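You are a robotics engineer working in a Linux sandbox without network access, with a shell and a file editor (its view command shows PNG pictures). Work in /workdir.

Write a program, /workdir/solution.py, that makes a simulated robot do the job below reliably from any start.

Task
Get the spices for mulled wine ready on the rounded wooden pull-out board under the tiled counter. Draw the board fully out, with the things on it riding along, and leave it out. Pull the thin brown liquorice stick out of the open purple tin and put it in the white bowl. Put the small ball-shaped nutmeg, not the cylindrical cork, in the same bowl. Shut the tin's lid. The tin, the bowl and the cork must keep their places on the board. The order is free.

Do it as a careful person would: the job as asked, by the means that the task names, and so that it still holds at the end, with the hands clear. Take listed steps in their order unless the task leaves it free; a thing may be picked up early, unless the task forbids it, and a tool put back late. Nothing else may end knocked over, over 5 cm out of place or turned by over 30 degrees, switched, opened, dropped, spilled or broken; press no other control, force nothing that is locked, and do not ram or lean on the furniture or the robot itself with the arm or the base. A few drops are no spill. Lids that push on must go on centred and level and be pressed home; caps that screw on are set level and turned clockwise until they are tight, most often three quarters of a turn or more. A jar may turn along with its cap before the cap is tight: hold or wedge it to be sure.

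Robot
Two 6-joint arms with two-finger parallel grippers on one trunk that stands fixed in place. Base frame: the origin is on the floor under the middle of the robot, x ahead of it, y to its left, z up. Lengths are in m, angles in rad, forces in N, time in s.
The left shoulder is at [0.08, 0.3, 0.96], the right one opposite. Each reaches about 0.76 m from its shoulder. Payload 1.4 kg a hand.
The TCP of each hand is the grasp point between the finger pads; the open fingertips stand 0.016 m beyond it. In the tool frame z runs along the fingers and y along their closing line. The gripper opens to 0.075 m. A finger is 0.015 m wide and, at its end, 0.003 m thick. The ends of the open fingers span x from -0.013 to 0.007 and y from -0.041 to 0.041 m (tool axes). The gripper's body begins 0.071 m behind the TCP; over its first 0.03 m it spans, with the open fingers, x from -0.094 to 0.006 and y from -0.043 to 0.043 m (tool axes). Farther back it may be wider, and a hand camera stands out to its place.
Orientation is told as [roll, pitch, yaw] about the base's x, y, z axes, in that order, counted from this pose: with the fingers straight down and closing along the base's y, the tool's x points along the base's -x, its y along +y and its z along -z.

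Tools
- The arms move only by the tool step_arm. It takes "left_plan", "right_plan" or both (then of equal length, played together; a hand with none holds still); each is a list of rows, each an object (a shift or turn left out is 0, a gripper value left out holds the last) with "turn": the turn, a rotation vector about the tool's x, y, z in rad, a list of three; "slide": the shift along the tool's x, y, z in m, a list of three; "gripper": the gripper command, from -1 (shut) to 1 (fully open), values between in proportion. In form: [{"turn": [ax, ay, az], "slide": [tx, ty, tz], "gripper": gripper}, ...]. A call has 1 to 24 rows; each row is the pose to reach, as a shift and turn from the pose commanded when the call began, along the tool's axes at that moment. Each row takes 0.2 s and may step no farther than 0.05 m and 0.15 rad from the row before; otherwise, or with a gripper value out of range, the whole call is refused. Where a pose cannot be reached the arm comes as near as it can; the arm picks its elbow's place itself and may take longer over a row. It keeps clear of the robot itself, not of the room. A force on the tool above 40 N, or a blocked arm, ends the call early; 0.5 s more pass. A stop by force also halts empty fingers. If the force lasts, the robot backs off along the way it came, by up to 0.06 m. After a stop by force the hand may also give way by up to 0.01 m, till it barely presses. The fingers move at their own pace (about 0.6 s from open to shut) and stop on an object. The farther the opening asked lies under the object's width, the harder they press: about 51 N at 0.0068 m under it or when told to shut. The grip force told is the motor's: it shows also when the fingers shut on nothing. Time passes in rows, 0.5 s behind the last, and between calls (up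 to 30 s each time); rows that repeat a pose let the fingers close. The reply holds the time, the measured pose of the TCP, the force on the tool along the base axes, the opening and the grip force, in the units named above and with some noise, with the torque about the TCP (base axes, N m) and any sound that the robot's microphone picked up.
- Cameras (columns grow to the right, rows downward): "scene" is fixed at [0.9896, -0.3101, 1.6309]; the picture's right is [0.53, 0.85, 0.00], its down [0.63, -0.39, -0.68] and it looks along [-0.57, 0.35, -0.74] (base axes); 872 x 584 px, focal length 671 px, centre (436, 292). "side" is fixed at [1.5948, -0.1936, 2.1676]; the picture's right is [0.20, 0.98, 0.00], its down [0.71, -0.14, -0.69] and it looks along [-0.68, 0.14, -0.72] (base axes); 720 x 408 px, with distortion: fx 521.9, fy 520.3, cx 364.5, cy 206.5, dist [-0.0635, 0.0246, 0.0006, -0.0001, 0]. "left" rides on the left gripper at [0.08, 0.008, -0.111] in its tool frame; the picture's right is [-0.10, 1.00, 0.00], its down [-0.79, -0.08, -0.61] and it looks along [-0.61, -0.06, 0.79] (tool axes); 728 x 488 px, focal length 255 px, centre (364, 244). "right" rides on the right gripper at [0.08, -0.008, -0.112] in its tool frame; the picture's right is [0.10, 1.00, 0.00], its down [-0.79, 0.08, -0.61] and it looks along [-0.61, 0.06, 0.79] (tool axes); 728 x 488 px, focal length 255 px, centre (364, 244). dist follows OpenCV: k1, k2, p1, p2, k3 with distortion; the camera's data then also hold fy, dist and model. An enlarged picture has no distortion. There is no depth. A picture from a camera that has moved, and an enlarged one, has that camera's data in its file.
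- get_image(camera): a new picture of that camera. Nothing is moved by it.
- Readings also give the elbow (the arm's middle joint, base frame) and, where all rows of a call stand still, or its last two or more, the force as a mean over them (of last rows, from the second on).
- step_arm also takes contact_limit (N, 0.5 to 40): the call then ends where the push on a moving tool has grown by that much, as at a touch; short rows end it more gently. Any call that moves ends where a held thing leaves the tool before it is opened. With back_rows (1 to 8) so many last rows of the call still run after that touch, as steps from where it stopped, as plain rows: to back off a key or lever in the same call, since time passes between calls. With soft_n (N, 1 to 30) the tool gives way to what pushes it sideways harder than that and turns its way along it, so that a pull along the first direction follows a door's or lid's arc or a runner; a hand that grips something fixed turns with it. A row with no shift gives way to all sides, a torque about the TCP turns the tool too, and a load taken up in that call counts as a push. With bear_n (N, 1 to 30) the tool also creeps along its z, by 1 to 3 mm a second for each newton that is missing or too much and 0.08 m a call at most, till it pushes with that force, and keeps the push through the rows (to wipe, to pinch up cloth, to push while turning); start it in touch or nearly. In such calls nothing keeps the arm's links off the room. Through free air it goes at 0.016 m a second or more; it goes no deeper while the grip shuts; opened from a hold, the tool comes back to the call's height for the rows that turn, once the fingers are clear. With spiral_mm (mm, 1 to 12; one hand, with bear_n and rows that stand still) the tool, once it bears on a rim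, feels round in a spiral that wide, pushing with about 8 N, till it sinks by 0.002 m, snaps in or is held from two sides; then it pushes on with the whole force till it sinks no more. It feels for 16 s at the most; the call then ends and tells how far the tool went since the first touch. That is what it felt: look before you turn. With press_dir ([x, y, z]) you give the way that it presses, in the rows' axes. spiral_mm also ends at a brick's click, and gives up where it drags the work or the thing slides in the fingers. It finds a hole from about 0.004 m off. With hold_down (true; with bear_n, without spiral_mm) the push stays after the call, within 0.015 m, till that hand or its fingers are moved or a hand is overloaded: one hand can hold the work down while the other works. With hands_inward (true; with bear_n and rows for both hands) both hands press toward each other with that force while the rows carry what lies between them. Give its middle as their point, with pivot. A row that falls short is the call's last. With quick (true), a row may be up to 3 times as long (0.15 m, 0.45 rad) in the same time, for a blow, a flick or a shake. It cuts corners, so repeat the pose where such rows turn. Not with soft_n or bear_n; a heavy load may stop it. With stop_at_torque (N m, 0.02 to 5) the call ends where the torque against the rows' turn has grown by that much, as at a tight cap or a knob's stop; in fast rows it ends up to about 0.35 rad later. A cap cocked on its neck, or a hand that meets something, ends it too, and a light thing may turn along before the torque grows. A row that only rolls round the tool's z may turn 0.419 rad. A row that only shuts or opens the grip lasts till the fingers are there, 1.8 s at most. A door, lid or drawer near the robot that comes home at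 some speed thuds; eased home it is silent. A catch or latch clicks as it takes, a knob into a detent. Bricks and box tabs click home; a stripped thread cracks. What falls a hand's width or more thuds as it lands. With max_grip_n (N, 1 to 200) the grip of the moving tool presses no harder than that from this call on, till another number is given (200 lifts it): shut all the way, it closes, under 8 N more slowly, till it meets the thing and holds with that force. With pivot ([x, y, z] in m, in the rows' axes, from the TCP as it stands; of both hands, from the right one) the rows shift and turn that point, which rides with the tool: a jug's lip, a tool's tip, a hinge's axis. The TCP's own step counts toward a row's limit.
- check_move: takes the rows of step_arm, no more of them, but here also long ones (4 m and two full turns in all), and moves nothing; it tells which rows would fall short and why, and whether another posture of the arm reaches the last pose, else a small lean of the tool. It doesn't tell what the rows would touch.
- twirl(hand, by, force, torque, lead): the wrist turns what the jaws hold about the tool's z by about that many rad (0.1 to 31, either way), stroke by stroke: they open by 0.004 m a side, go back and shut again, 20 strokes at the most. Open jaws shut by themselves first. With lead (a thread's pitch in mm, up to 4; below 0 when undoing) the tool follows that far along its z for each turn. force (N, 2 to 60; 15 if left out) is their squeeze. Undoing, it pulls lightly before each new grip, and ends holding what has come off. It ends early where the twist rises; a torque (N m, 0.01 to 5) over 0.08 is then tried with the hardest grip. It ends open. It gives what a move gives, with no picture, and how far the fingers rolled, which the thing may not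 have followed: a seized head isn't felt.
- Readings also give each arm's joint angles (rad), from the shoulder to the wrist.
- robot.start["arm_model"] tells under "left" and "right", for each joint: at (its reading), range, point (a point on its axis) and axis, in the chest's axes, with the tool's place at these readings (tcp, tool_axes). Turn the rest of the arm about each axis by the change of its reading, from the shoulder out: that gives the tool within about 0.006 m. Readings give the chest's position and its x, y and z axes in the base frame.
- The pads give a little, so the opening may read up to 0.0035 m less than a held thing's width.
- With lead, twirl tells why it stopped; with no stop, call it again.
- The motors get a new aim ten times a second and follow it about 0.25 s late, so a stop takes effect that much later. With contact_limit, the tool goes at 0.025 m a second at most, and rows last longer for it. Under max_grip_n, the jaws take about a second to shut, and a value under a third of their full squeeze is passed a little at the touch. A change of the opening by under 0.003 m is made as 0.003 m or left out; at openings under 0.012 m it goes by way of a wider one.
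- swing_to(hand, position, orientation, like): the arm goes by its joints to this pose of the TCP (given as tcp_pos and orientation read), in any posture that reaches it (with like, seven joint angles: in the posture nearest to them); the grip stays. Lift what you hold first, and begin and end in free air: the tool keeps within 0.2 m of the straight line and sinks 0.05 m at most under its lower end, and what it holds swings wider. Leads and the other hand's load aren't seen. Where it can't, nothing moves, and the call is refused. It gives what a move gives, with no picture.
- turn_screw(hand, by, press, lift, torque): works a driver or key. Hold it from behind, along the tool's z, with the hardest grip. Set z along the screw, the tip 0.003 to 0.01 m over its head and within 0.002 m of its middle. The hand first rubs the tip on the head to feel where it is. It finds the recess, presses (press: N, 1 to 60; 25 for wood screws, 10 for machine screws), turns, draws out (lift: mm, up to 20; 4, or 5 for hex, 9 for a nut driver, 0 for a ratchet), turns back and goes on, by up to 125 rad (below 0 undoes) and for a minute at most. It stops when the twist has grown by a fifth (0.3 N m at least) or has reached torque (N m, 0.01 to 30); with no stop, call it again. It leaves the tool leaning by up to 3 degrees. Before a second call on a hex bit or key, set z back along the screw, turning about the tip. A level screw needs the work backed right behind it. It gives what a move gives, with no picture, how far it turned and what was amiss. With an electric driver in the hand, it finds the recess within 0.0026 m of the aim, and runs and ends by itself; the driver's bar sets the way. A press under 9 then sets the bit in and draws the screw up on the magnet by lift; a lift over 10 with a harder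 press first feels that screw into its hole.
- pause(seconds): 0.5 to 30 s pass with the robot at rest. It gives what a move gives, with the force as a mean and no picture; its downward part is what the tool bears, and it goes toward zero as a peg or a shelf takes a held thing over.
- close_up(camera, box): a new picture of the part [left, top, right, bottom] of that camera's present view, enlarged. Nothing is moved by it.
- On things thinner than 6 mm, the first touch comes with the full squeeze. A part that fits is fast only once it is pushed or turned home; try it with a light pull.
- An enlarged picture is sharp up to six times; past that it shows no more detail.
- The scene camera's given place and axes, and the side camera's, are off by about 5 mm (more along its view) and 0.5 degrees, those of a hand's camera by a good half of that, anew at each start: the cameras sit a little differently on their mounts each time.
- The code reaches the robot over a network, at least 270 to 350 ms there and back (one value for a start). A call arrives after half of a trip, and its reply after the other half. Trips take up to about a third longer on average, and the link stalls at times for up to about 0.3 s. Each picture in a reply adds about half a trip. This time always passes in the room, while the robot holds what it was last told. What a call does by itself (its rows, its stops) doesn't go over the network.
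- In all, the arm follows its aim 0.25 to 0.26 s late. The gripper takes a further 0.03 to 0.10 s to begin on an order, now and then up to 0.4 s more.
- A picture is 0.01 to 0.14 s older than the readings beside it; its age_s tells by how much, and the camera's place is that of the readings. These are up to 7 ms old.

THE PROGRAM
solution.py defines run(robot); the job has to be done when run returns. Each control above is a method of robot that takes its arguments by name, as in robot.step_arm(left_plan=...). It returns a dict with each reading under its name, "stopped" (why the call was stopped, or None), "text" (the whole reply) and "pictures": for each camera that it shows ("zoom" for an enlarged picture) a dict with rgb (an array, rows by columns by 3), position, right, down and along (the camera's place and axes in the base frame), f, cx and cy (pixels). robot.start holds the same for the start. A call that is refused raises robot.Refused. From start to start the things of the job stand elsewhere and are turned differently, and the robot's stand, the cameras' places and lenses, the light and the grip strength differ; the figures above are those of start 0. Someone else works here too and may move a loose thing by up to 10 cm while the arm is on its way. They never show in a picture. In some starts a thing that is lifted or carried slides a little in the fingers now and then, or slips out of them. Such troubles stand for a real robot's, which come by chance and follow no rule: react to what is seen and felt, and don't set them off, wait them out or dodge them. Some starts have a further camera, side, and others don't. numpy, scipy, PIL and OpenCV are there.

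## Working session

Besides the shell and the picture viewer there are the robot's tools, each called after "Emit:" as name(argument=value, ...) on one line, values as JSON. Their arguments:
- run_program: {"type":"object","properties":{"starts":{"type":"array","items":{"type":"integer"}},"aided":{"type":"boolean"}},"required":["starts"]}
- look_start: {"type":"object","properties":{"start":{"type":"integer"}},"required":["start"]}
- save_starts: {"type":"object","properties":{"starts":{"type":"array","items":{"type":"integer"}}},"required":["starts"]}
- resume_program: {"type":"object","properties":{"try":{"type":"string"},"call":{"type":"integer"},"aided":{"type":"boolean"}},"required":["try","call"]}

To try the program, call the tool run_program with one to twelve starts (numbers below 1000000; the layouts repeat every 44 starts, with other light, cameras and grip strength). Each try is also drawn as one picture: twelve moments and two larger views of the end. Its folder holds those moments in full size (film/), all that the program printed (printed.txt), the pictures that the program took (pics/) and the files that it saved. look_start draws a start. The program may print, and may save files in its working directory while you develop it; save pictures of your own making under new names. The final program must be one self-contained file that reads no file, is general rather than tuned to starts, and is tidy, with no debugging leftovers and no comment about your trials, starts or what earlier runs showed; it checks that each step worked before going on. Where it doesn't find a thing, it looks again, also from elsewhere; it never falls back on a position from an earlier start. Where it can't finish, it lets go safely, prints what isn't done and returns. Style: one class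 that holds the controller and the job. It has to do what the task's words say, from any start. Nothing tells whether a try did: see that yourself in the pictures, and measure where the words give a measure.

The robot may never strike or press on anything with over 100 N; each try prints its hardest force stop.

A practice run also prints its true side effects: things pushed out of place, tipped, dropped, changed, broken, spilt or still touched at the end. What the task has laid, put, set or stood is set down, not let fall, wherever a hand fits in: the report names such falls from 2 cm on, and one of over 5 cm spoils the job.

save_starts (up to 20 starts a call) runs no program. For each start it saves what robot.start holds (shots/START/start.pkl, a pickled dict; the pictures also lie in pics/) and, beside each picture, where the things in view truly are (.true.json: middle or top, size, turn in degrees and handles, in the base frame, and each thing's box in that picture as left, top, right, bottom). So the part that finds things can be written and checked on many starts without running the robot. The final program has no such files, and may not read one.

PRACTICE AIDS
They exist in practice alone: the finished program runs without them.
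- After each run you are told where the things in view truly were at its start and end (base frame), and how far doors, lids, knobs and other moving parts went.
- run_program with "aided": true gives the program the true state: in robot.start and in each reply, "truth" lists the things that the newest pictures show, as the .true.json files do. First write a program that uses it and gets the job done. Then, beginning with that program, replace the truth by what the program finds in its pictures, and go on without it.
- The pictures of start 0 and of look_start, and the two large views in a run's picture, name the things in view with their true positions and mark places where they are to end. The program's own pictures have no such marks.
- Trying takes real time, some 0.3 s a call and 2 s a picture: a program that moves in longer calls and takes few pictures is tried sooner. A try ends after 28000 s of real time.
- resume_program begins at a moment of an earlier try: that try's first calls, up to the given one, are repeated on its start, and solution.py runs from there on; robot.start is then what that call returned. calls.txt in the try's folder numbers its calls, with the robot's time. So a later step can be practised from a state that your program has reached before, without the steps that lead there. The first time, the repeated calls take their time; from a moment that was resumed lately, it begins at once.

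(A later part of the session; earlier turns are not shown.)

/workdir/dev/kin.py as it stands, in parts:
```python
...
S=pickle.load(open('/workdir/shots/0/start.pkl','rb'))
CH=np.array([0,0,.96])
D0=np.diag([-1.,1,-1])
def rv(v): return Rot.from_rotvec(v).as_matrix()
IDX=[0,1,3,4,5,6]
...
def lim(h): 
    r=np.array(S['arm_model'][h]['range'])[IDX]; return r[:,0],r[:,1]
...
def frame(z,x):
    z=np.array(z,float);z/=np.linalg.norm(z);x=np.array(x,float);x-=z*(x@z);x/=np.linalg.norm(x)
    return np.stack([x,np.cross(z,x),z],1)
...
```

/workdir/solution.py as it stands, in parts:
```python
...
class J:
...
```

```bash
cd /workdir; ls -R runs/004_start0 | head -70; cat runs/004_start0/calls.txt | cut -c1-200; cut -c1-600 runs/004_start0/printed.txt | head -60
```

```text
runs/004_start0:
calls.txt
film
film.png
o000.pkl
o001.pkl
o002.pkl
o003.pkl
o004.pkl
o005.pkl
o006.pkl
o007.pkl
pics
printed.txt
solution.py

runs/004_start0/film:
00_0s.png
01_0s.png
02_9s.png
03_9s.png
04_9s.png
05_15s.png
06_15s.png
07_21s.png
08_21s.png
09_21s.png
10_23s.png
11_23s.png

runs/004_start0/pics:
000_left.json
000_left.png
000_right.json
000_right.png
000_scene.json
000_scene.png
000_side.json
000_side.png
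003_zoom.json
003_zoom.png
004_right.json
004_right.png
007_zoom.json
007_zoom.png
011_zoom.json
011_zoom.png
013_zoom.json
013_zoom.png
016_zoom.json
016_zoom.png
017_right.json
017_right.png
018_zoom.json
018_zoom.png
1 1.7 s step_arm
2 3.0 s step_arm
3 3.3 s close_up
4 3.7 s get_image
5 8.6 s step_arm
6 8.9 s close_up
7 10.3 s step_arm
8 14.6 s step_arm
9 14.9 s close_up
10 18.6 s step_arm
11 18.9 s close_up
12 20.6 s step_arm
13 21.1 s close_up
14 21.6 s get_image
15 22.1 s close_up
16 22.5 s check_move
17 22.9 s check_move
/workdir/runs/004_start0 True
[{'name': 'pull-out board', 'centre': [0.799, 0.215, 0.786], 'handles': [[0.529, -0.055, 0.786]], 'moves': 'slides', 'axis': [-0.71, -0.71, 0.0], 'now': 0.05, 'shut_open': [0.0, 0.2]}, {'name': 'liquorice root', 'centre': [0.552, 0.176, 0.809], 'size': [0.085, 0.01, 0.01], 'yaw': -45.0, 'tilt': 0, 'foot_top_z': [0.804, 0.814]}, {'name': 'soup bowl', 'centre': [0.656, -0.044, 0.83], 'size': [0.15, 0.143, 0.061], 'yaw': -140.0, 'tilt': 0, 'foot_top_z': [0.8, 0.861]}, {'name': 'nutmeg', 'centre': [0.492, 0.091, 0.809], 'size': [0.026, 0.02, 0.019], 'yaw': -161.0, 'tilt': 14, 'foot_top_z': [0.797,
go right [ 0.42 -0.25  1.02] err [-0.0067 -0.0093 -0.0209] [ 0.005 -0.005  0.005] None F [-5.6, -0.8, -2.8] t 1.7 []
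time_s: 1.7
left_tcp_pos: [0.3964, 0.2995, 0.8876]
left_orientation: [0.007, 0.004, -0.009]
left_force: [-0.2, 0.5, -0.2]
left_torque: [-0.02, -0.01, 0.01]
left_gripper_width: 0.075
left_grasp_force: 0.1
left_joint angles: [0.005, 0.464, 0.0, 1.621, 1.059, 1.578, -0.003]
left_elbow: [0.198, 0.2991, 1.1963]
right_tcp_pos: [0.4133, -0.2593, 0.9991]
right_orientation: [0.005, -0.005, 0.005]
right_force: [-5.6, -0.8, -2.8]
right_torque: [0.03, -0.04, 0.04]
right_gripper_width: 0.075
right_grasp_force: 0.0
right_joint angles: [0.101, 0.518, 0.0, 1.093, 1.525, 1.566, 0.096]
right_elbow: [0.21, -0.2848, 1.1889]
right hand out of reach, approached as far as the arm can: row 5 (row 5: joint 4 at its end (1 is at the shoulder); short by 0.023 m and 0.0 rad)
right joints allow a turn about the tool's z of: [1.92, -2.269]
chest position: [-0.0002, 0.0002, 0.9598]
chest axes: [[1.0, 0.0, 0.0], [0.0, 1.0, 0.0], [0.0, 0.0, 1.0]]
dict_keys(['stopped', 'text', 'time_s', 'left_tcp_pos', 'left_orientation', 'left_force', 'left_torque', 'left_gripper_width', 'left_grasp_force', 'left_joint angles', 'left_elbow', 'right_tcp_pos', 'right_orientation', 'right_force', 'right_torque', 'right_gripper_width', 'right_grasp_force', 'right_joint angles', 'right_elbow', 'right hand out of reach, approached as far as the arm can', "right joints allow a turn about the tool's z of", 'chest position', 'chest axes', 'truth', 'pictures'])
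go right [ 0.42 -0.25  1.02] err [-0.0053 -0.0076 -0.0194] [ 0.0092 -0.0063 -0.8549] None F [0.9, -1.3, 1.0] t 3.0 []
2.47 times; it has an f, cx and cy of its own dict_keys(['stopped', 'text', '2.47 times; it has an f, cx and cy of its own', 'truth', 'pictures']) {'position': array([ 0.9896, -0.3101,  1.6309]), 'right': array([0.5257, 0.8507, 0.    ]), 'down': array([ 0.6276, -0.3878, -0.675 ]), 'along': array([-0.5742,  0.3548, -0.7378]), 'f': 1660.1, 'cx': 995.3, 'cy': 344.0, 'age_s': 0.105} (584, 872, 3)
taken dict_keys(['stopped', 'text', 'taken', 'truth', 'pictures'])
go right [ 0.42 -0.25  1.02] err [ 0.0022  0.0026 -0.0048] [-0.0067  0.003  -0.2857] None F [4.0, 1.4, 1.3] t 8.6 []
go right [ 0.55 -0.15  1.1 ] err [-0.1249 -0.0955 -0.0779] [-0.0116 -0.0065  2.189 ] None F [-3.6, -1.9, -2.1] t 10.3 []
go right [ 0.55 -0.15  1.1 ] err [ 0.0039 -0.0004 -0.0031] [-0.0066  0.0064 -0.0054] None F [6.1, 1.0, 2.6] t 14.6 []
go right [ 0.55 -0.15  1.1 ] err [-0.0011  0.0024  0.0057] [-0.0023 -0.0133  0.0004] None F [3.7, -0.4, 1.4] t 18.6 []
go right [ 0.55 -0.15  1.1 ] err [-0.001  -0.0002  0.0018] [ 0.0013 -0.0013 -0.0016] None F [-0.7, 0.2, 1.2] t 20.6 []
right hand would fall short: row 1 (row 1: the arm is stretched; short by 0.265 m and 0.0 rad; no clear posture reaches the last pose from here)
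{'stopped': None, 'text': 'every row is in reach', 'every row is in reach': '', 'truth': [{'name': 'pull-out board', 'centre': [0.799, 0.215, 0.786], 'handles': [[0.529, -0.055, 0.786]], 'moves': 'slides', 'axis': [-0.71, -0.71, 0.0], 'now': 0.05, 'shut_open': [0.0, 0.2]}, {'name': 'liquorice root', 'centre': [0.552, 0.176, 0.809], 'size': [0.085, 0.01, 0.01], 'yaw': -45.0, 'tilt': 0, 'foot_top_z': [0.804, 0.814]}, {'name': 'soup bowl', 'centre': [0.656, -0.044, 0.83], 'size': [0.15, 0.143, 0.061], 'yaw': -140.0, 'tilt': 0, 'foot_top_z': [0.8, 0.861]}, {'name': 'nutmeg', 'centre': [0.492, 0.09
```

```bash
cd /workdir; cat > dev/v.py <<'E'
import sys,cv2,numpy as np
# usage: v.py cols width files...
cols=int(sys.argv[1]);w=int(sys.argv[2]);ims=[]
for f in sys.argv[3:]:
    im=cv2.imread(f); h=int(w*.67); k=min(w/im.shape[1],h/im.shape[0]); im=cv2.resize(im,None,fx=k,fy=k,interpolation=cv2.INTER_AREA)
    o=np.zeros((h,w,3),np.uint8);o[:min(h,im.shape[0]),:min(w,im.shape[1])]=im[:h,:w]
    cv2.putText(o,'/'.join(f.split('/')[-3:]).replace('pics/','')[-34:],(4,14),0,.45,(0,255,255),1);ims.append(o)
while len(ims)%cols: ims.append(np.zeros_like(ims[0]))
cv2.imwrite('/workdir/dev/a.png',np.vstack([np.hstack(ims[i:i+cols]) for i in range(0,len(ims),cols)]))
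E
cd runs/004_start0/pics; python3 /workdir/dev/v.py 2 800 003_zoom.png 007_zoom.png 011_zoom.png 013_zoom.png 017_right.png 018_zoom.png
```

```text
(no output)
```

View /workdir/dev/a.png

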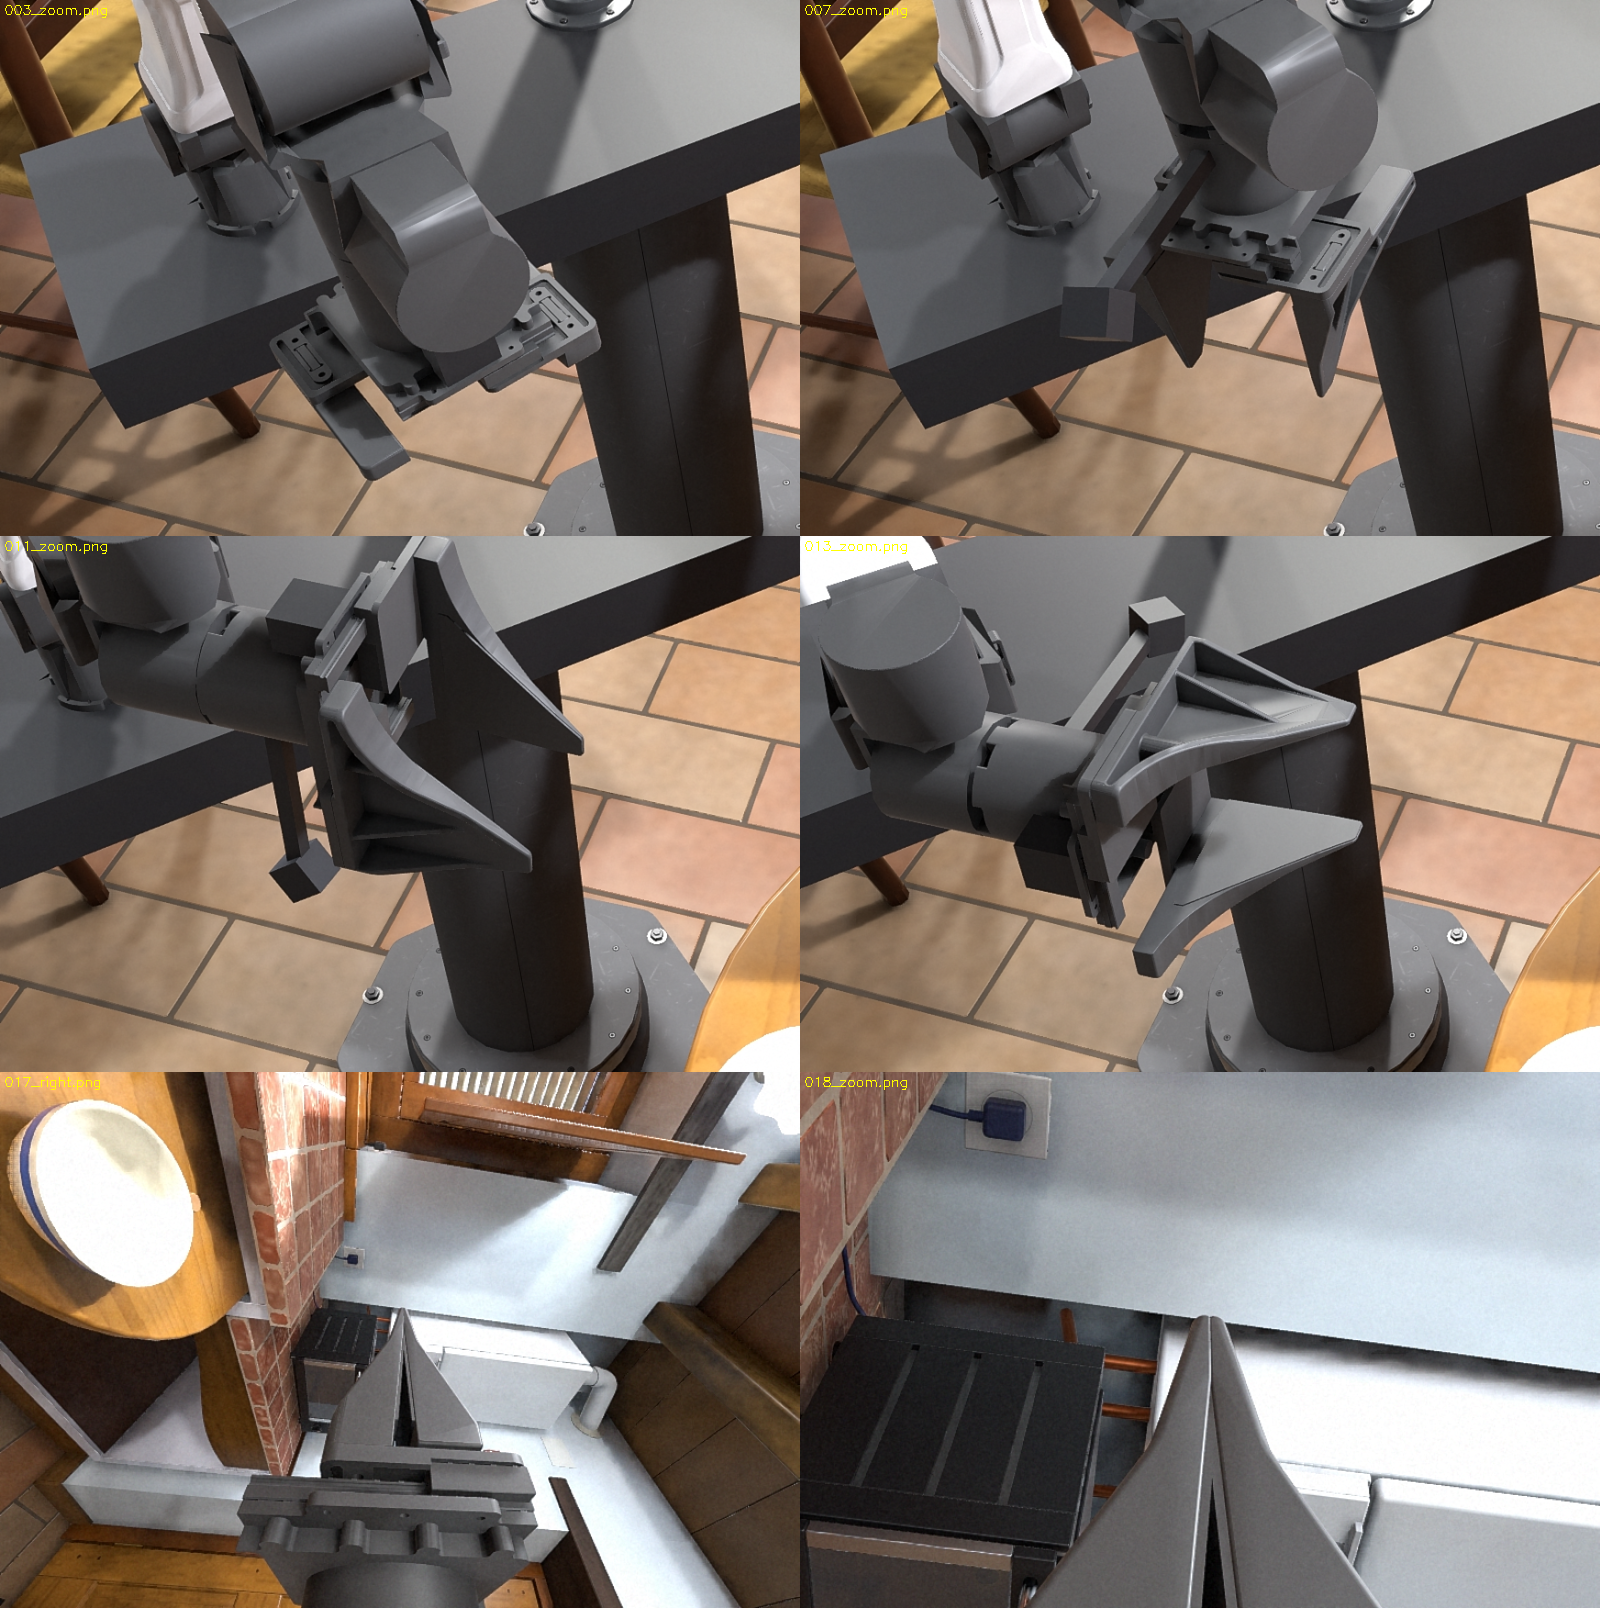

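```bash
cd /workdir/dev; cat > g1.py <<'E'
from kin import *
import cv2
def proj(c,P):
    d=np.atleast_2d(P)-c['position'];z=d@c['along'];return np.stack([c['cx']+c['f']*(d@c['right'])/z,c['cy']+c['f']*(d@c['down'])/z],-1)
def pose(s,h): return np.array(s[h+'_tcp_pos']),Rot.from_euler('xyz',s[h+'_orientation']).as_matrix()@D0
def onplane(c,uv,p,n):
    d=c['along']+c['right']*(uv[0]-c['cx'])/c['f']+c['down']*(uv[1]-c['cy'])/c['f']
    return c['position']+d*((p-c['position'])@n)/(d@n)
if __name__=='__main__':
  out=[]
  for n in [3,4]:
    o=pickle.load(open(f'../runs/004_start0/o{n:03d}.pkl','rb'));c=o['pictures']['zoom'];p,R=pose(o['last'],'right')
    im=c['rgb'][:,:,::-1].copy()
    for y in [-.0375,.0375]:
        for x in np.arange(-.09,.011,.01):
            for z in np.arange(-.08,.021,.01):
                u=proj(c,p+R@[x,y,z])[0];cv2.circle(im,(int(u[0]),int(u[1])),2 if abs(x)+abs(z)>1e-6 else 4,(0,255,255) if y>0 else (0,0,255),-1)
    out.append(im)
  c=S['pictures']['right'];p,R=pose(S,'right');im=c['rgb'][:,:,::-1].copy()
  im=cv2.resize(im,None,fx=2.396,fy=2.396)
  for y in np.arange(-.07,.071,.01):
    for z in np.arange(-.08,.021,.01):
        u=proj(c,p+R@[0.005,y,z])[0]*2.396;cv2.circle(im,(int(u[0]),int(u[1])),2 if abs(y)+abs(z)>1e-6 else 4,(0,255,255),-1)
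  cv2.imwrite('a.png',np.vstack([np.hstack(out),im[400:1100,:1744]]))
E
python3 g1.py
```

```text
(no output)
```

View /workdir/dev/a.png

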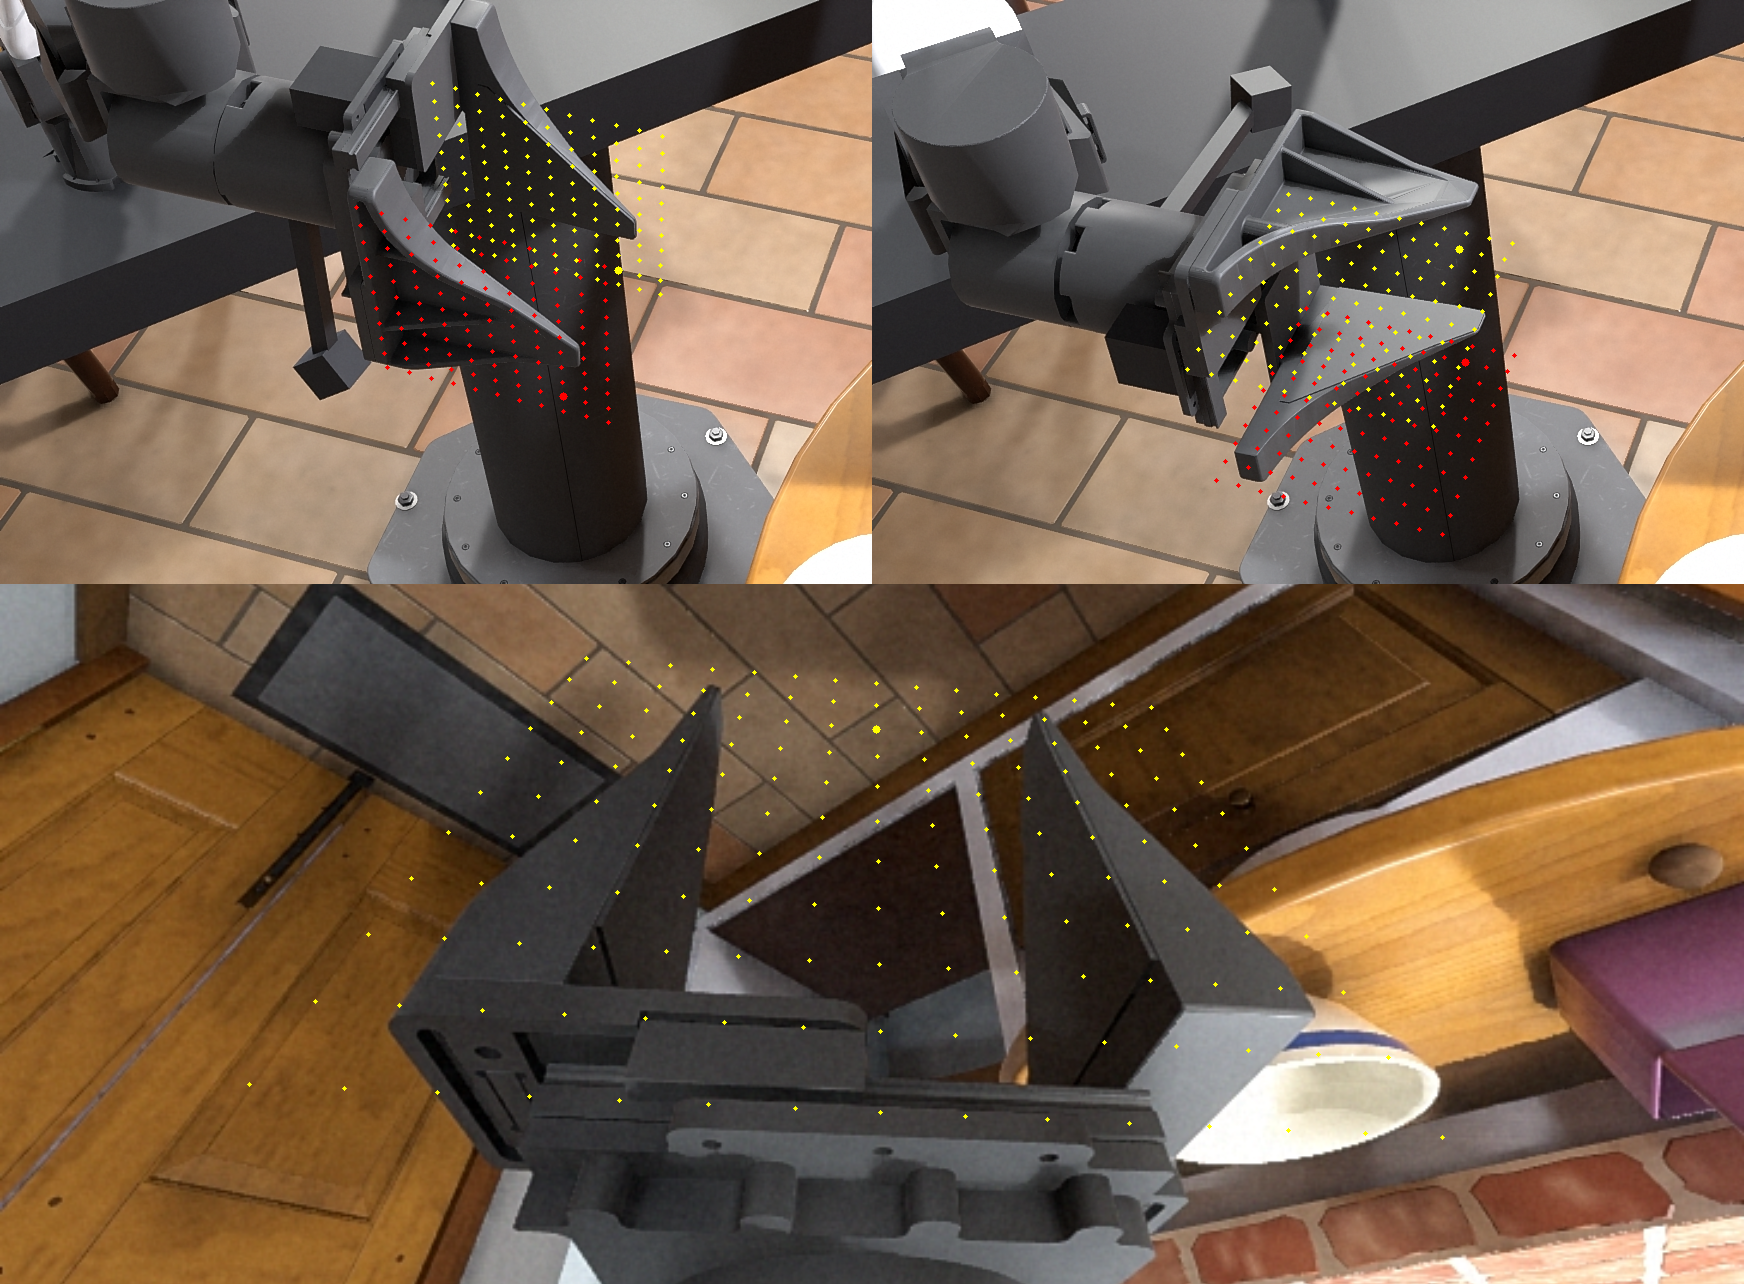

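```bash
cd /workdir/dev; cat >> kin.py <<'E'
import json,glob
def truth(s):
    T={}
    for f in sorted(glob.glob(f'/workdir/shots/{s}/pics/*.true.json')):
        for t in json.load(open(f))['things']: T[t['name']]=t
    return T
def ikn(h,p,R,q0=None,it=30):
    """Gauss-Newton, limits ignored; returns q, error"""
    q=np.array(S['arm_model'][h]['at'])[IDX] if q0 is None else q0.copy()
    m=S['arm_model'][h]
    for _ in range(it):
        Rr=np.eye(3);t=np.zeros(3);P=[];A=[]
        for k,i in enumerate(IDX):
            pp=np.array(m['point'][i]);a=np.array(m['axis'][i]);a=a/np.linalg.norm(a)
            P.append(Rr@pp+t+CH);A.append(Rr@a)
            r=rv(a*(q[k]-m['at'][i]));t=t+Rr@(pp-r@pp);Rr=Rr@r
        tp=Rr@np.array(m['tcp'])+t+CH;TR=Rr@np.array(m['tool_axes']).T
        e=np.r_[p-tp,.2*Rot.from_matrix(R@TR.T).as_rotvec()]
        if np.linalg.norm(e)<1e-4:break
        A=np.array(A);J=np.vstack([np.cross(A,tp-np.array(P)).T,.2*A.T])
        d=np.linalg.solve(J.T@J+1e-4*np.eye(6),J.T@e);q+=d*min(1,.5/abs(d).max())
    return q,np.linalg.norm(e)
E
cat > k2.py <<'E'
from kin import *
def hand(w):
    P=[]
    for z,xm,t in [(0.012,-.010,.003),(0,-.014,.005),(-.015,-.022,.007),(-.03,-.031,.011),(-.045,-.043,.015),(-.055,-.055,.018),(-.062,-.07,.02),(-.068,-.092,.021),(-.075,-.092,.021)]:
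        for x in [xm,xm/2,.006]:
            tt=t if x>-.05 else .013
            for s in (1,-1): P.append([x,s*(w/2+tt),z])
    for z in (-.078,-.1):
        for x in (-.094,-.044,.006):
            for y in (-.043,.043):P.append([x,y,z])
    for z in (-.12,-.15,-.18):
        for a in np.arange(8)*np.pi/4:P.append([-.044+.032*np.cos(a),.032*np.sin(a),z])
    for x in(.065,.1):
        for y in(-.022,.022):
            for z in(-.1,-.135):P.append([x,y,z])
    return np.array(P)
def box(P,c,h): 
    d=np.abs(P-c)-h; return np.linalg.norm(np.maximum(d,0),axis=-1)+np.minimum(d.max(-1),0)
def clear(P): # P in tin frame (u,v,z above board)
    d=[box(P,[s*.054,0,.032],[.001,.07,.032]) for s in(1,-1)]+[box(P,[0,s*.069,.032],[.055,.001,.032]) for s in(1,-1)]
    a=np.radians(20);Q=P-[.056,0,.066];L=np.stack([Q[...,0]*np.sin(a)+Q[...,2]*np.cos(a),Q[...,1],Q[...,0]*np.cos(a)-Q[...,2]*np.sin(a)],-1)
    d.append(box(L,[.056,0,.002],[.058,.071,.003]))
    return np.min(d,axis=(0,-1))
B=np.stack([U,V,Z],1)
if __name__=='__main__':
  H=hand(.028);C=[]
  for sx in (1,-1):
    for yaw in range(-40,41,10):
      for tu in range(-10,36,5):
        for tv in range(-10,51,5):
          # tu: top leans to the lid; tv: top leans to camera side
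          z=-np.array([np.tan(np.radians(tu)),sx*np.tan(np.radians(tv)),1]);R=B@frame(z,[sx*0+np.sin(np.radians(yaw)),sx*np.cos(np.radians(yaw)),0]) 
          z=B@z;R=frame(z,B@[np.sin(np.radians(yaw)),sx*np.cos(np.radians(yaw)),0])
          for g in (-.02,-.01,0,.01,.02):
            P=(H@R.T)@B+[.005,g,.016]
            C.append((clear(P),sx,yaw,tu,tv,g,R))
  C.sort(key=lambda c:-c[0]);C=[c for c in C if c[0]>-0.001 and abs(c[2])<=20]
  print(len(C),C[0][:6])
  def reach(h,p,R):
    base=np.array([.06,.3 if h=='left' else -.3,.96]);w=p+R@[-.044,0,-.166]
    return np.linalg.norm((w-base)[:2])<.56
  for s in range(32):
    T=truth(s);c=np.array(T['sweet tin']['centre'])+.15*U;c[2]=.8;o=[]
    for h in('right','left'):
        lo,hi=lim(h)
        for cl,sx,yaw,tu,tv,g,R in C:
            p=c+B@[.005,g,.016]
            if not reach(h,p,R):continue
            q,e=ikn(h,p,R,it=12)
            if e<1e-3 and (q>lo+.05).all() and (q<hi-.05).all() and q[2]>.45:
                o.append(f'{h} cl {cl*1000:.0f} sx{sx} yaw{yaw} tu{tu} tv{tv} g{g} q3 {q[2]:.2f} q6 {q[5]:.2f}');break
        else:o.append(h+' none')
    b=np.array(T['soup bowl']['centre'])+.15*U
    print(s,c[:2],*o,'bowl L/R %.2f %.2f'%(np.hypot(b[0]-.06,b[1]-.3),np.hypot(b[0]-.06,b[1]+.3)),flush=True)
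E
time python3 k2.py
```

```text
3682 (np.float64(0.02130950602929748), 1, 0, -5, 5, 0.01)
0 [0.45  0.074] right cl 8 sx1 yaw0 tu5 tv0 g0 q3 0.67 q6 -1.51 left cl 21 sx-1 yaw0 tu-5 tv5 g-0.02 q3 1.27 q6 -0.27 bowl L/R 0.67 0.51
1 [0.575 0.019] right cl 2 sx1 yaw20 tu25 tv-10 g-0.02 q3 0.93 q6 -1.34 left cl 19 sx-1 yaw-10 tu-5 tv25 g-0.01 q3 0.60 q6 -0.44 bowl L/R 0.71 0.57
2 [0.435 0.088] right cl 8 sx1 yaw0 tu5 tv0 g0 q3 0.65 q6 -1.47 left cl 21 sx-1 yaw0 tu-5 tv5 g-0.02 q3 1.42 q6 -0.28 bowl L/R 0.60 0.47
3 [0.601 0.035] right cl 1 sx-1 yaw-10 tu20 tv50 g0 q3 0.56 q6 1.68 left cl 16 sx-1 yaw-10 tu-5 tv35 g0.01 q3 0.70 q6 -0.47 bowl L/R 0.78 0.61
4 [ 0.555 -0.032] right cl 10 sx-1 yaw-10 tu0 tv35 g0 q3 0.46 q6 1.55 left cl 18 sx-1 yaw-10 tu-5 tv30 g0 q3 0.69 q6 -0.34 bowl L/R 0.73 0.54
5 [0.441 0.012] right cl 21 sx1 yaw0 tu-5 tv5 g0.01 q3 0.78 q6 -1.63 left cl 21 sx-1 yaw0 tu-5 tv5 g-0.02 q3 1.06 q6 -0.15 bowl L/R 0.66 0.47
6 [ 0.561 -0.037] right cl 8 sx-1 yaw-10 tu0 tv40 g0.01 q3 0.54 q6 1.54 left cl 18 sx-1 yaw-10 tu-5 tv30 g0 q3 0.52 q6 -0.34 bowl L/R 0.73 0.55
7 [0.523 0.071] right cl 2 sx1 yaw20 tu25 tv-10 g-0.02 q3 0.94 q6 -1.22 left cl 21 sx-1 yaw0 tu-5 tv10 g-0.02 q3 0.82 q6 -0.33 bowl L/R 0.74 0.58
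8 [ 0.533 -0.009] right cl 10 sx-1 yaw-10 tu0 tv35 g0 q3 0.50 q6 1.63 left cl 20 sx-1 yaw0 tu-5 tv20 g-0.02 q3 0.76 q6 -0.20 bowl L/R 0.69 0.52
9 [0.467 0.057] right cl 8 sx1 yaw0 tu5 tv0 g0 q3 0.69 q6 -1.55 left cl 21 sx-1 yaw0 tu-5 tv5 g-0.02 q3 1.08 q6 -0.25 bowl L/R 0.66 0.50
10 [ 0.49  -0.037] right cl 21 sx1 yaw0 tu-5 tv5 g0.01 q3 0.63 q6 -1.77 left cl 20 sx-1 yaw0 tu-5 tv15 g-0.02 q3 0.76 q6 -0.12 bowl L/R 0.73 0.49
11 [ 0.464 -0.011] right cl 21 sx1 yaw0 tu-5 tv5 g0.01 q3 0.74 q6 -1.69 left cl 21 sx-1 yaw0 tu-5 tv5 g-0.02 q3 0.67 q6 -0.14 bowl L/R 0.65 0.46
12 [0.453 0.07 ] right cl 8 sx1 yaw0 tu5 tv0 g0 q3 0.69 q6 -1.52 left cl 21 sx-1 yaw0 tu-5 tv5 g-0.02 q3 1.24 q6 -0.26 bowl L/R 0.64 0.49
13 [ 0.546 -0.023] right cl 10 sx-1 yaw-10 tu0 tv35 g0 q3 0.50 q6 1.58 left cl 19 sx-1 yaw-10 tu-5 tv25 g-0.01 q3 0.70 q6 -0.35 bowl L/R 0.74 0.55
14 [ 0.531 -0.008] right cl 10 sx-1 yaw-10 tu0 tv35 g0 q3 0.53 q6 1.63 left cl 20 sx-1 yaw0 tu-5 tv20 g-0.02 q3 0.79 q6 -0.20 bowl L/R 0.69 0.52
15 [0.45  0.026] right cl 20 sx-1 yaw0 tu-5 tv15 g-0.02 q3 0.49 q6 1.52 left cl 21 sx-1 yaw0 tu-5 tv5 g-0.02 q3 1.07 q6 -0.18 bowl L/R 0.61 0.46
16 [0.412 0.111] right cl 10 sx1 yaw-10 tu0 tv35 g-0.02 q3 0.46 q6 -1.78 left cl 21 sx-1 yaw0 tu-5 tv5 g-0.02 q3 1.61 q6 -0.30 bowl L/R 0.55 0.44
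17 [0.518 0.023] right cl 5 sx-1 yaw0 tu5 tv30 g-0.01 q3 0.45 q6 1.48 left cl 21 sx-1 yaw0 tu-5 tv10 g-0.02 q3 0.52 q6 -0.24 bowl L/R 0.66 0.52
18 [ 0.61  -0.098] right cl 7 sx-1 yaw-10 tu0 tv45 g0.01 q3 0.63 q6 1.38 left cl 1 sx-1 yaw0 tu5 tv50 g-0.02 q3 0.95 q6 -0.17 bowl L/R 0.87 0.61
19 [ 0.54  -0.016] right cl 10 sx-1 yaw-10 tu0 tv35 g0 q3 0.49 q6 1.60 left cl 20 sx-1 yaw0 tu-5 tv20 g-0.02 q3 0.59 q6 -0.19 bowl L/R 0.70 0.53
20 [0.499 0.074] right cl 2 sx1 yaw20 tu25 tv-10 g-0.02 q3 1.07 q6 -1.18 left cl 21 sx-1 yaw0 tu-5 tv5 g-0.02 q3 0.86 q6 -0.32 bowl L/R 0.71 0.55
21 [ 0.6   -0.006] right cl 2 sx1 yaw20 tu25 tv-10 g-0.02 q3 0.88 q6 -1.40 left cl 13 sx-1 yaw-10 tu-5 tv40 g0.01 q3 0.77 q6 -0.41 bowl L/R 0.74 0.59
22 [ 0.534 -0.081] right cl 20 sx-1 yaw0 tu-5 tv20 g-0.02 q3 0.57 q6 1.27 left cl 16 sx-1 yaw-10 tu-5 tv35 g0.01 q3 0.70 q6 -0.26 bowl L/R 0.74 0.51
23 [ 0.625 -0.031] right cl 2 sx1 yaw20 tu25 tv-10 g-0.02 q3 0.79 q6 -1.46 left cl 4 sx-1 yaw0 tu0 tv50 g0 q3 0.95 q6 -0.19 bowl L/R 0.78 0.61
24 [0.487 0.036] right cl 10 sx-1 yaw-10 tu0 tv30 g0.01 q3 0.46 q6 1.71 left cl 21 sx-1 yaw0 tu-5 tv5 g-0.02 q3 0.77 q6 -0.24 bowl L/R 0.67 0.51
25 [0.497 0.097] right cl 2 sx1 yaw20 tu25 tv-10 g-0.02 q3 0.89 q6 -1.15 left cl 21 sx-1 yaw0 tu-5 tv5 g-0.02 q3 0.99 q6 -0.36 bowl L/R 0.63 0.53
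26 [0.578 0.016] right cl 2 sx1 yaw20 tu25 tv-10 g-0.02 q3 0.92 q6 -1.35 left cl 19 sx-1 yaw-10 tu-5 tv25 g-0.01 q3 0.50 q6 -0.44 bowl L/R 0.71 0.57
27 [ 0.61  -0.086] right cl 7 sx-1 yaw-10 tu0 tv45 g0.01 q3 0.46 q6 1.41 left cl 1 sx-1 yaw0 tu0 tv50 g-0.02 q3 1.00 q6 -0.13 bowl L/R 0.80 0.59
28 [0.438 0.086] right cl 8 sx1 yaw0 tu5 tv0 g0 q3 0.65 q6 -1.48 left cl 21 sx-1 yaw0 tu-5 tv5 g-0.02 q3 1.39 q6 -0.28 bowl L/R 0.56 0.47
29 [ 0.574 -0.051] right cl 8 sx-1 yaw-10 tu0 tv40 g0.01 q3 0.50 q6 1.50 left cl 13 sx-1 yaw-10 tu-5 tv40 g0.01 q3 0.77 q6 -0.33 bowl L/R 0.75 0.56
30 [0.496 0.098] right cl 2 sx1 yaw20 tu25 tv-10 g-0.02 q3 0.89 q6 -1.15 left cl 21 sx-1 yaw0 tu-5 tv5 g-0.02 q3 1.00 q6 -0.36 bowl L/R 0.64 0.54
31 [ 0.639 -0.044] right cl 2 sx1 yaw20 tu25 tv-10 g-0.02 q3 0.72 q6 -1.49 left cl 1 sx-1 yaw0 tu0 tv50 g-0.02 q3 0.95 q6 -0.19 bowl L/R 0.80 0.62
real	0m17.485s
user	0m17.408s
sys	0m0.071s
```

```bash
cd /workdir/dev; cat > g2.py <<'E'
from g1 import *
out=[]
for s in [3,4,16,11]:
    d=pickle.load(open(f'../shots/{s}/start.pkl','rb'));c=d['pictures']['scene'];T=truth(s);h=np.array(T['pull-out board']['handles'][0]);h[2]=.8
    vv,uu=np.meshgrid(np.arange(-.45,.45,.001),np.arange(-.40,.08,.001))
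    P=h+uu[...,None]*U+vv[...,None]*V
    m=proj(c,P.reshape(-1,3)).reshape(*uu.shape,2).astype(np.float32)
    im=cv2.remap(c['rgb'][:,:,::-1],m[...,0],m[...,1],cv2.INTER_LINEAR)
    for u in range(0,480,50):
        for v in range(0,900,50): cv2.circle(im,(v,u),1 if (u,v)!=(400,450) else 3,(255,255,0),-1)
    out.append(im)
cv2.imwrite('a.png',np.vstack([np.hstack(out[:2]),np.hstack(out[2:])]))
E
python3 g2.py
```

```text
(no output)
```

View /workdir/dev/a.png

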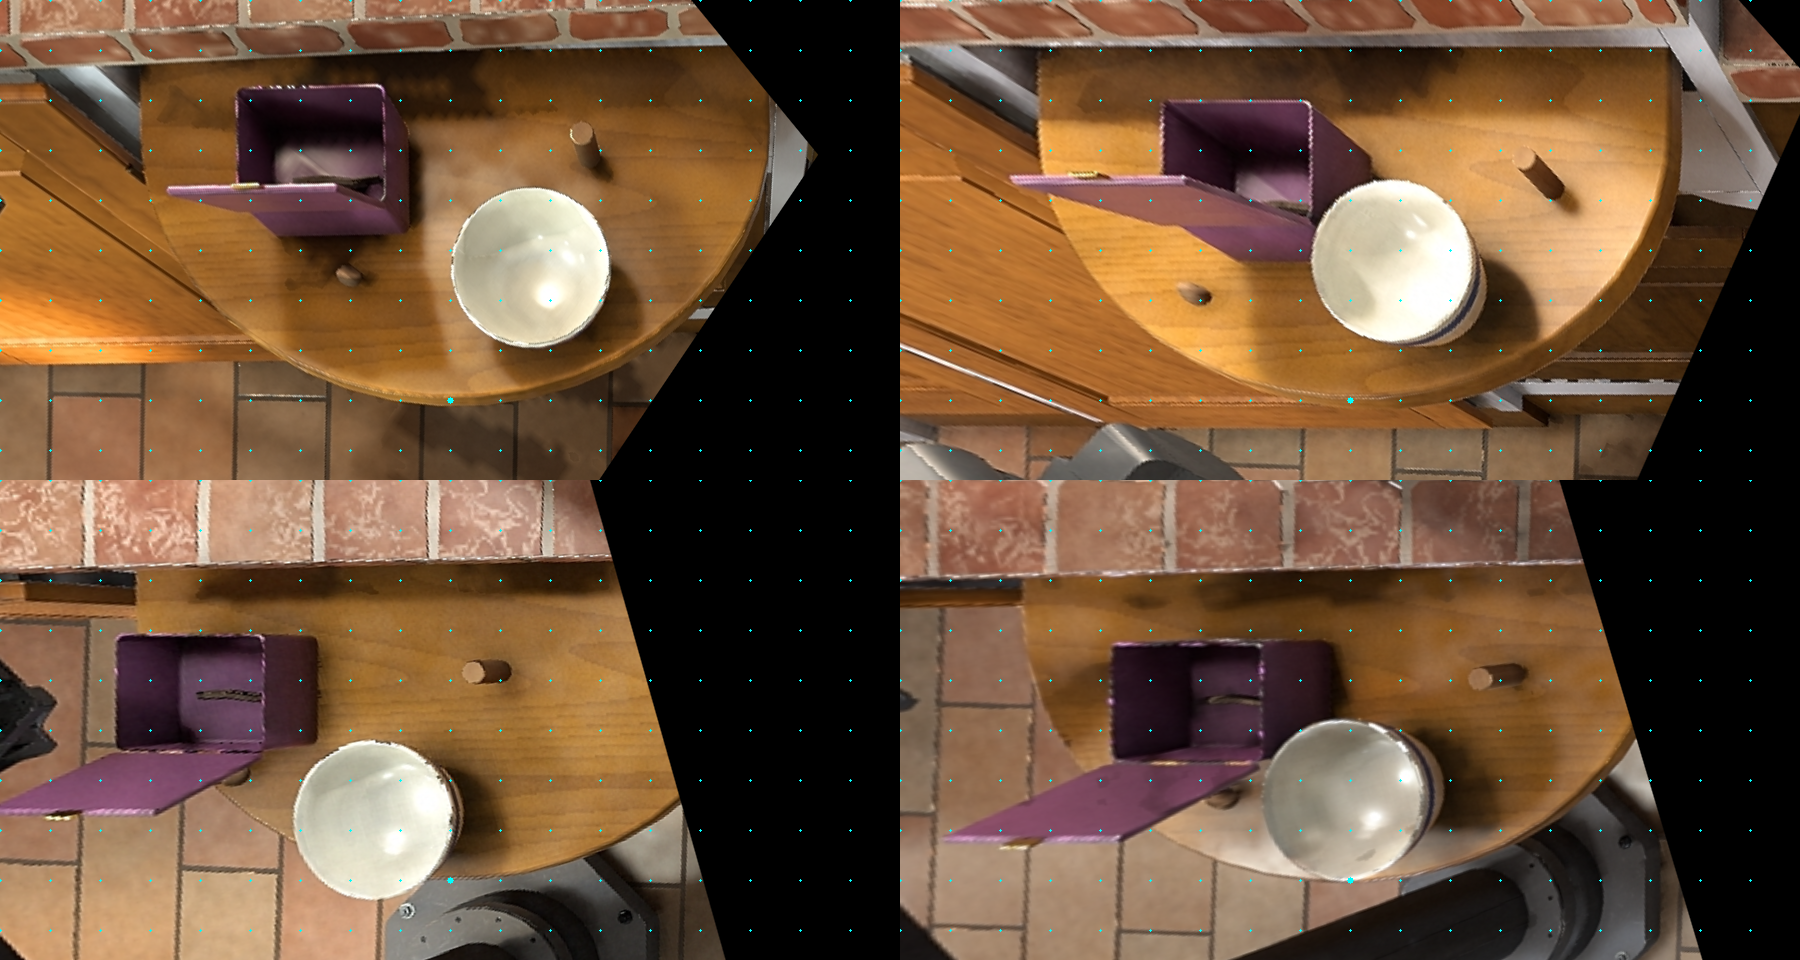

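```bash
cd /workdir/dev; cat > k3.py <<'E'
from kin import *
from k2 import hand
H=hand(.07)
def bowl_clear(P,b):
    r=np.linalg.norm(P[:,:2]-b[:2],axis=1);h=P[:,2]-.8
    prof=np.interp(h,[0,.01,.03,.061],[.035,.045,.063,.075])
    d=np.where((h>-.005),np.hypot(np.maximum(r-prof,0),np.maximum(h-.061,0)),1)
    return d.min()
lo,hi=lim('right')
for s in range(32):
    T=truth(s);h=np.array(T['pull-out board']['handles'][0]);c=h-.312*U;b=np.array(T['soup bowl']['centre']);res=[]
    for tilt in (0,8,16):
      for phi in range(-10,61,5):
        e=np.cos(np.radians(phi))*U+np.sin(np.radians(phi))*V
        for dl in (-40,-30,-20,-10,0,10,20):
            a=np.radians(45+phi+dl);t=np.radians(tilt);z=np.array([np.cos(a)*np.cos(t),np.sin(a)*np.cos(t),-np.sin(t)]);R=frame(z,np.cross(Z,z))
            p=c+e*(.312-.022);cl=bowl_clear(H@R.T+p,b)
            if cl<.015:continue
            q=np.array([0,1.3,1.7,-1.4,.8,1.57]);m=9
            for pp in (p-.07*z,p,p+.165*U,p+.15*U-.05*z):
                q,er=ikn('right',pp,R,q,12);m=min(m,(q-lo).min(),(hi-q).min(),q[2]-.6,-1 if er>1e-3 else 9)
                if m<0:break
            if m>0.03:res.append((tilt,phi,dl,round(m,2),round(cl,3)))
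      if res:break
    res.sort(key=lambda r:-min(r[3],.15)*.1-min(r[4],.03))
    print(s,h[:2],len(res),[tuple(map(float,r)) for r in res[:3]],flush=True)
E
time python3 k3.py
```

```text
0 [ 0.529 -0.055] 1 [(0.0, 35.0, -30.0, 0.09, 0.021)]
1 [ 0.6   -0.055] 4 [(8.0, -5.0, 20.0, 0.2, 0.039), (8.0, 0.0, 10.0, 0.19, 0.027), (8.0, 0.0, 20.0, 0.29, 0.024)]
2 [ 0.529 -0.055] 4 [(0.0, 35.0, -30.0, 0.09, 0.086), (0.0, 30.0, -20.0, 0.08, 0.065), (0.0, 25.0, -10.0, 0.06, 0.044)]
3 [ 0.635 -0.091] 2 [(0.0, 0.0, 20.0, 0.1, 0.045), (0.0, 5.0, 10.0, 0.1, 0.029)]
4 [ 0.564 -0.091] 6 [(8.0, -5.0, 20.0, 0.15, 0.041), (8.0, 0.0, 20.0, 0.19, 0.033), (8.0, 0.0, 10.0, 0.13, 0.042)]
5 [ 0.529 -0.126] 4 [(0.0, 30.0, -20.0, 0.14, 0.052), (0.0, 35.0, -30.0, 0.06, 0.072), (0.0, 25.0, -10.0, 0.05, 0.034)]
6 [ 0.564 -0.091] 6 [(8.0, -5.0, 20.0, 0.15, 0.041), (8.0, 0.0, 20.0, 0.19, 0.031), (8.0, 0.0, 10.0, 0.13, 0.047)]
7 [ 0.635 -0.091] 3 [(8.0, -10.0, 20.0, 0.19, 0.033), (8.0, -5.0, 10.0, 0.16, 0.025), (8.0, -5.0, 20.0, 0.34, 0.021)]
8 [ 0.529 -0.055] 5 [(8.0, 0.0, 20.0, 0.18, 0.03), (8.0, 5.0, 10.0, 0.15, 0.034), (8.0, 5.0, 20.0, 0.16, 0.023)]
9 [ 0.564 -0.091] 3 [(0.0, 30.0, -30.0, 0.1, 0.058), (0.0, 25.0, -20.0, 0.08, 0.037), (0.0, 20.0, -10.0, 0.06, 0.018)]
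10 [ 0.564 -0.161] 4 [(0.0, 30.0, -30.0, 0.07, 0.038), (0.0, 30.0, -40.0, 0.06, 0.038), (0.0, 25.0, -20.0, 0.19, 0.018)]
11 [ 0.494 -0.091] 2 [(0.0, 35.0, -20.0, 0.11, 0.038), (0.0, 40.0, -40.0, 0.04, 0.059)]
12 [ 0.564 -0.091] 3 [(0.0, 30.0, -30.0, 0.1, 0.074), (0.0, 25.0, -20.0, 0.08, 0.053), (0.0, 20.0, -10.0, 0.06, 0.032)]
13 [ 0.564 -0.091] 9 [(8.0, -5.0, 20.0, 0.15, 0.046), (8.0, 0.0, 20.0, 0.19, 0.035), (8.0, 5.0, 10.0, 0.24, 0.034)]
14 [ 0.564 -0.091] 1 [(0.0, 30.0, -30.0, 0.1, 0.027)]
15 [ 0.529 -0.055] 3 [(0.0, 35.0, -30.0, 0.09, 0.065), (0.0, 30.0, -20.0, 0.08, 0.053), (0.0, 25.0, -10.0, 0.06, 0.029)]
16 [ 0.529 -0.055] 4 [(0.0, 35.0, -30.0, 0.09, 0.102), (0.0, 30.0, -20.0, 0.08, 0.11), (0.0, 25.0, -10.0, 0.06, 0.087)]
17 [ 0.6   -0.055] 1 [(0.0, 25.0, -30.0, 0.04, 0.03)]
18 [ 0.635 -0.232] 2 [(0.0, 5.0, 0.0, 0.13, 0.029), (0.0, 0.0, 10.0, 0.06, 0.048)]
19 [ 0.564 -0.091] 1 [(0.0, 30.0, -30.0, 0.1, 0.015)]
20 [ 0.529 -0.055] 10 [(8.0, 0.0, 20.0, 0.18, 0.055), (8.0, 5.0, 10.0, 0.15, 0.06), (8.0, 5.0, 20.0, 0.16, 0.044)]
21 [ 0.6   -0.055] 2 [(0.0, 5.0, 20.0, 0.1, 0.03), (0.0, 10.0, 10.0, 0.08, 0.015)]
22 [ 0.564 -0.161] 2 [(0.0, 30.0, -40.0, 0.06, 0.024), (0.0, 30.0, -30.0, 0.07, 0.022)]
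23 [ 0.635 -0.091] 2 [(0.0, 0.0, 20.0, 0.1, 0.041), (0.0, 5.0, 10.0, 0.1, 0.026)]
24 [ 0.564 -0.091] 2 [(0.0, 30.0, -30.0, 0.1, 0.043), (0.0, 25.0, -20.0, 0.08, 0.024)]
25 [ 0.6   -0.055] 1 [(0.0, 25.0, -30.0, 0.04, 0.065)]
26 [ 0.6   -0.055] 1 [(0.0, 5.0, 20.0, 0.1, 0.015)]
27 [ 0.6   -0.126] 2 [(0.0, 10.0, 10.0, 0.04, 0.025), (0.0, 10.0, 0.0, 0.04, 0.024)]
28 [ 0.529 -0.055] 4 [(0.0, 35.0, -30.0, 0.09, 0.12), (0.0, 30.0, -20.0, 0.08, 0.105), (0.0, 25.0, -10.0, 0.06, 0.085)]
29 [ 0.564 -0.091] 9 [(8.0, -5.0, 20.0, 0.15, 0.047), (8.0, 0.0, 20.0, 0.19, 0.032), (8.0, 5.0, 10.0, 0.24, 0.039)]
30 [ 0.6   -0.055] 2 [(0.0, 25.0, -30.0, 0.04, 0.065), (0.0, 10.0, 10.0, 0.08, 0.016)]
31 [ 0.635 -0.091] 2 [(0.0, 0.0, 20.0, 0.1, 0.041), (0.0, 5.0, 10.0, 0.1, 0.039)]
real	0m6.726s
user	0m6.711s
sys	0m0.061s
```

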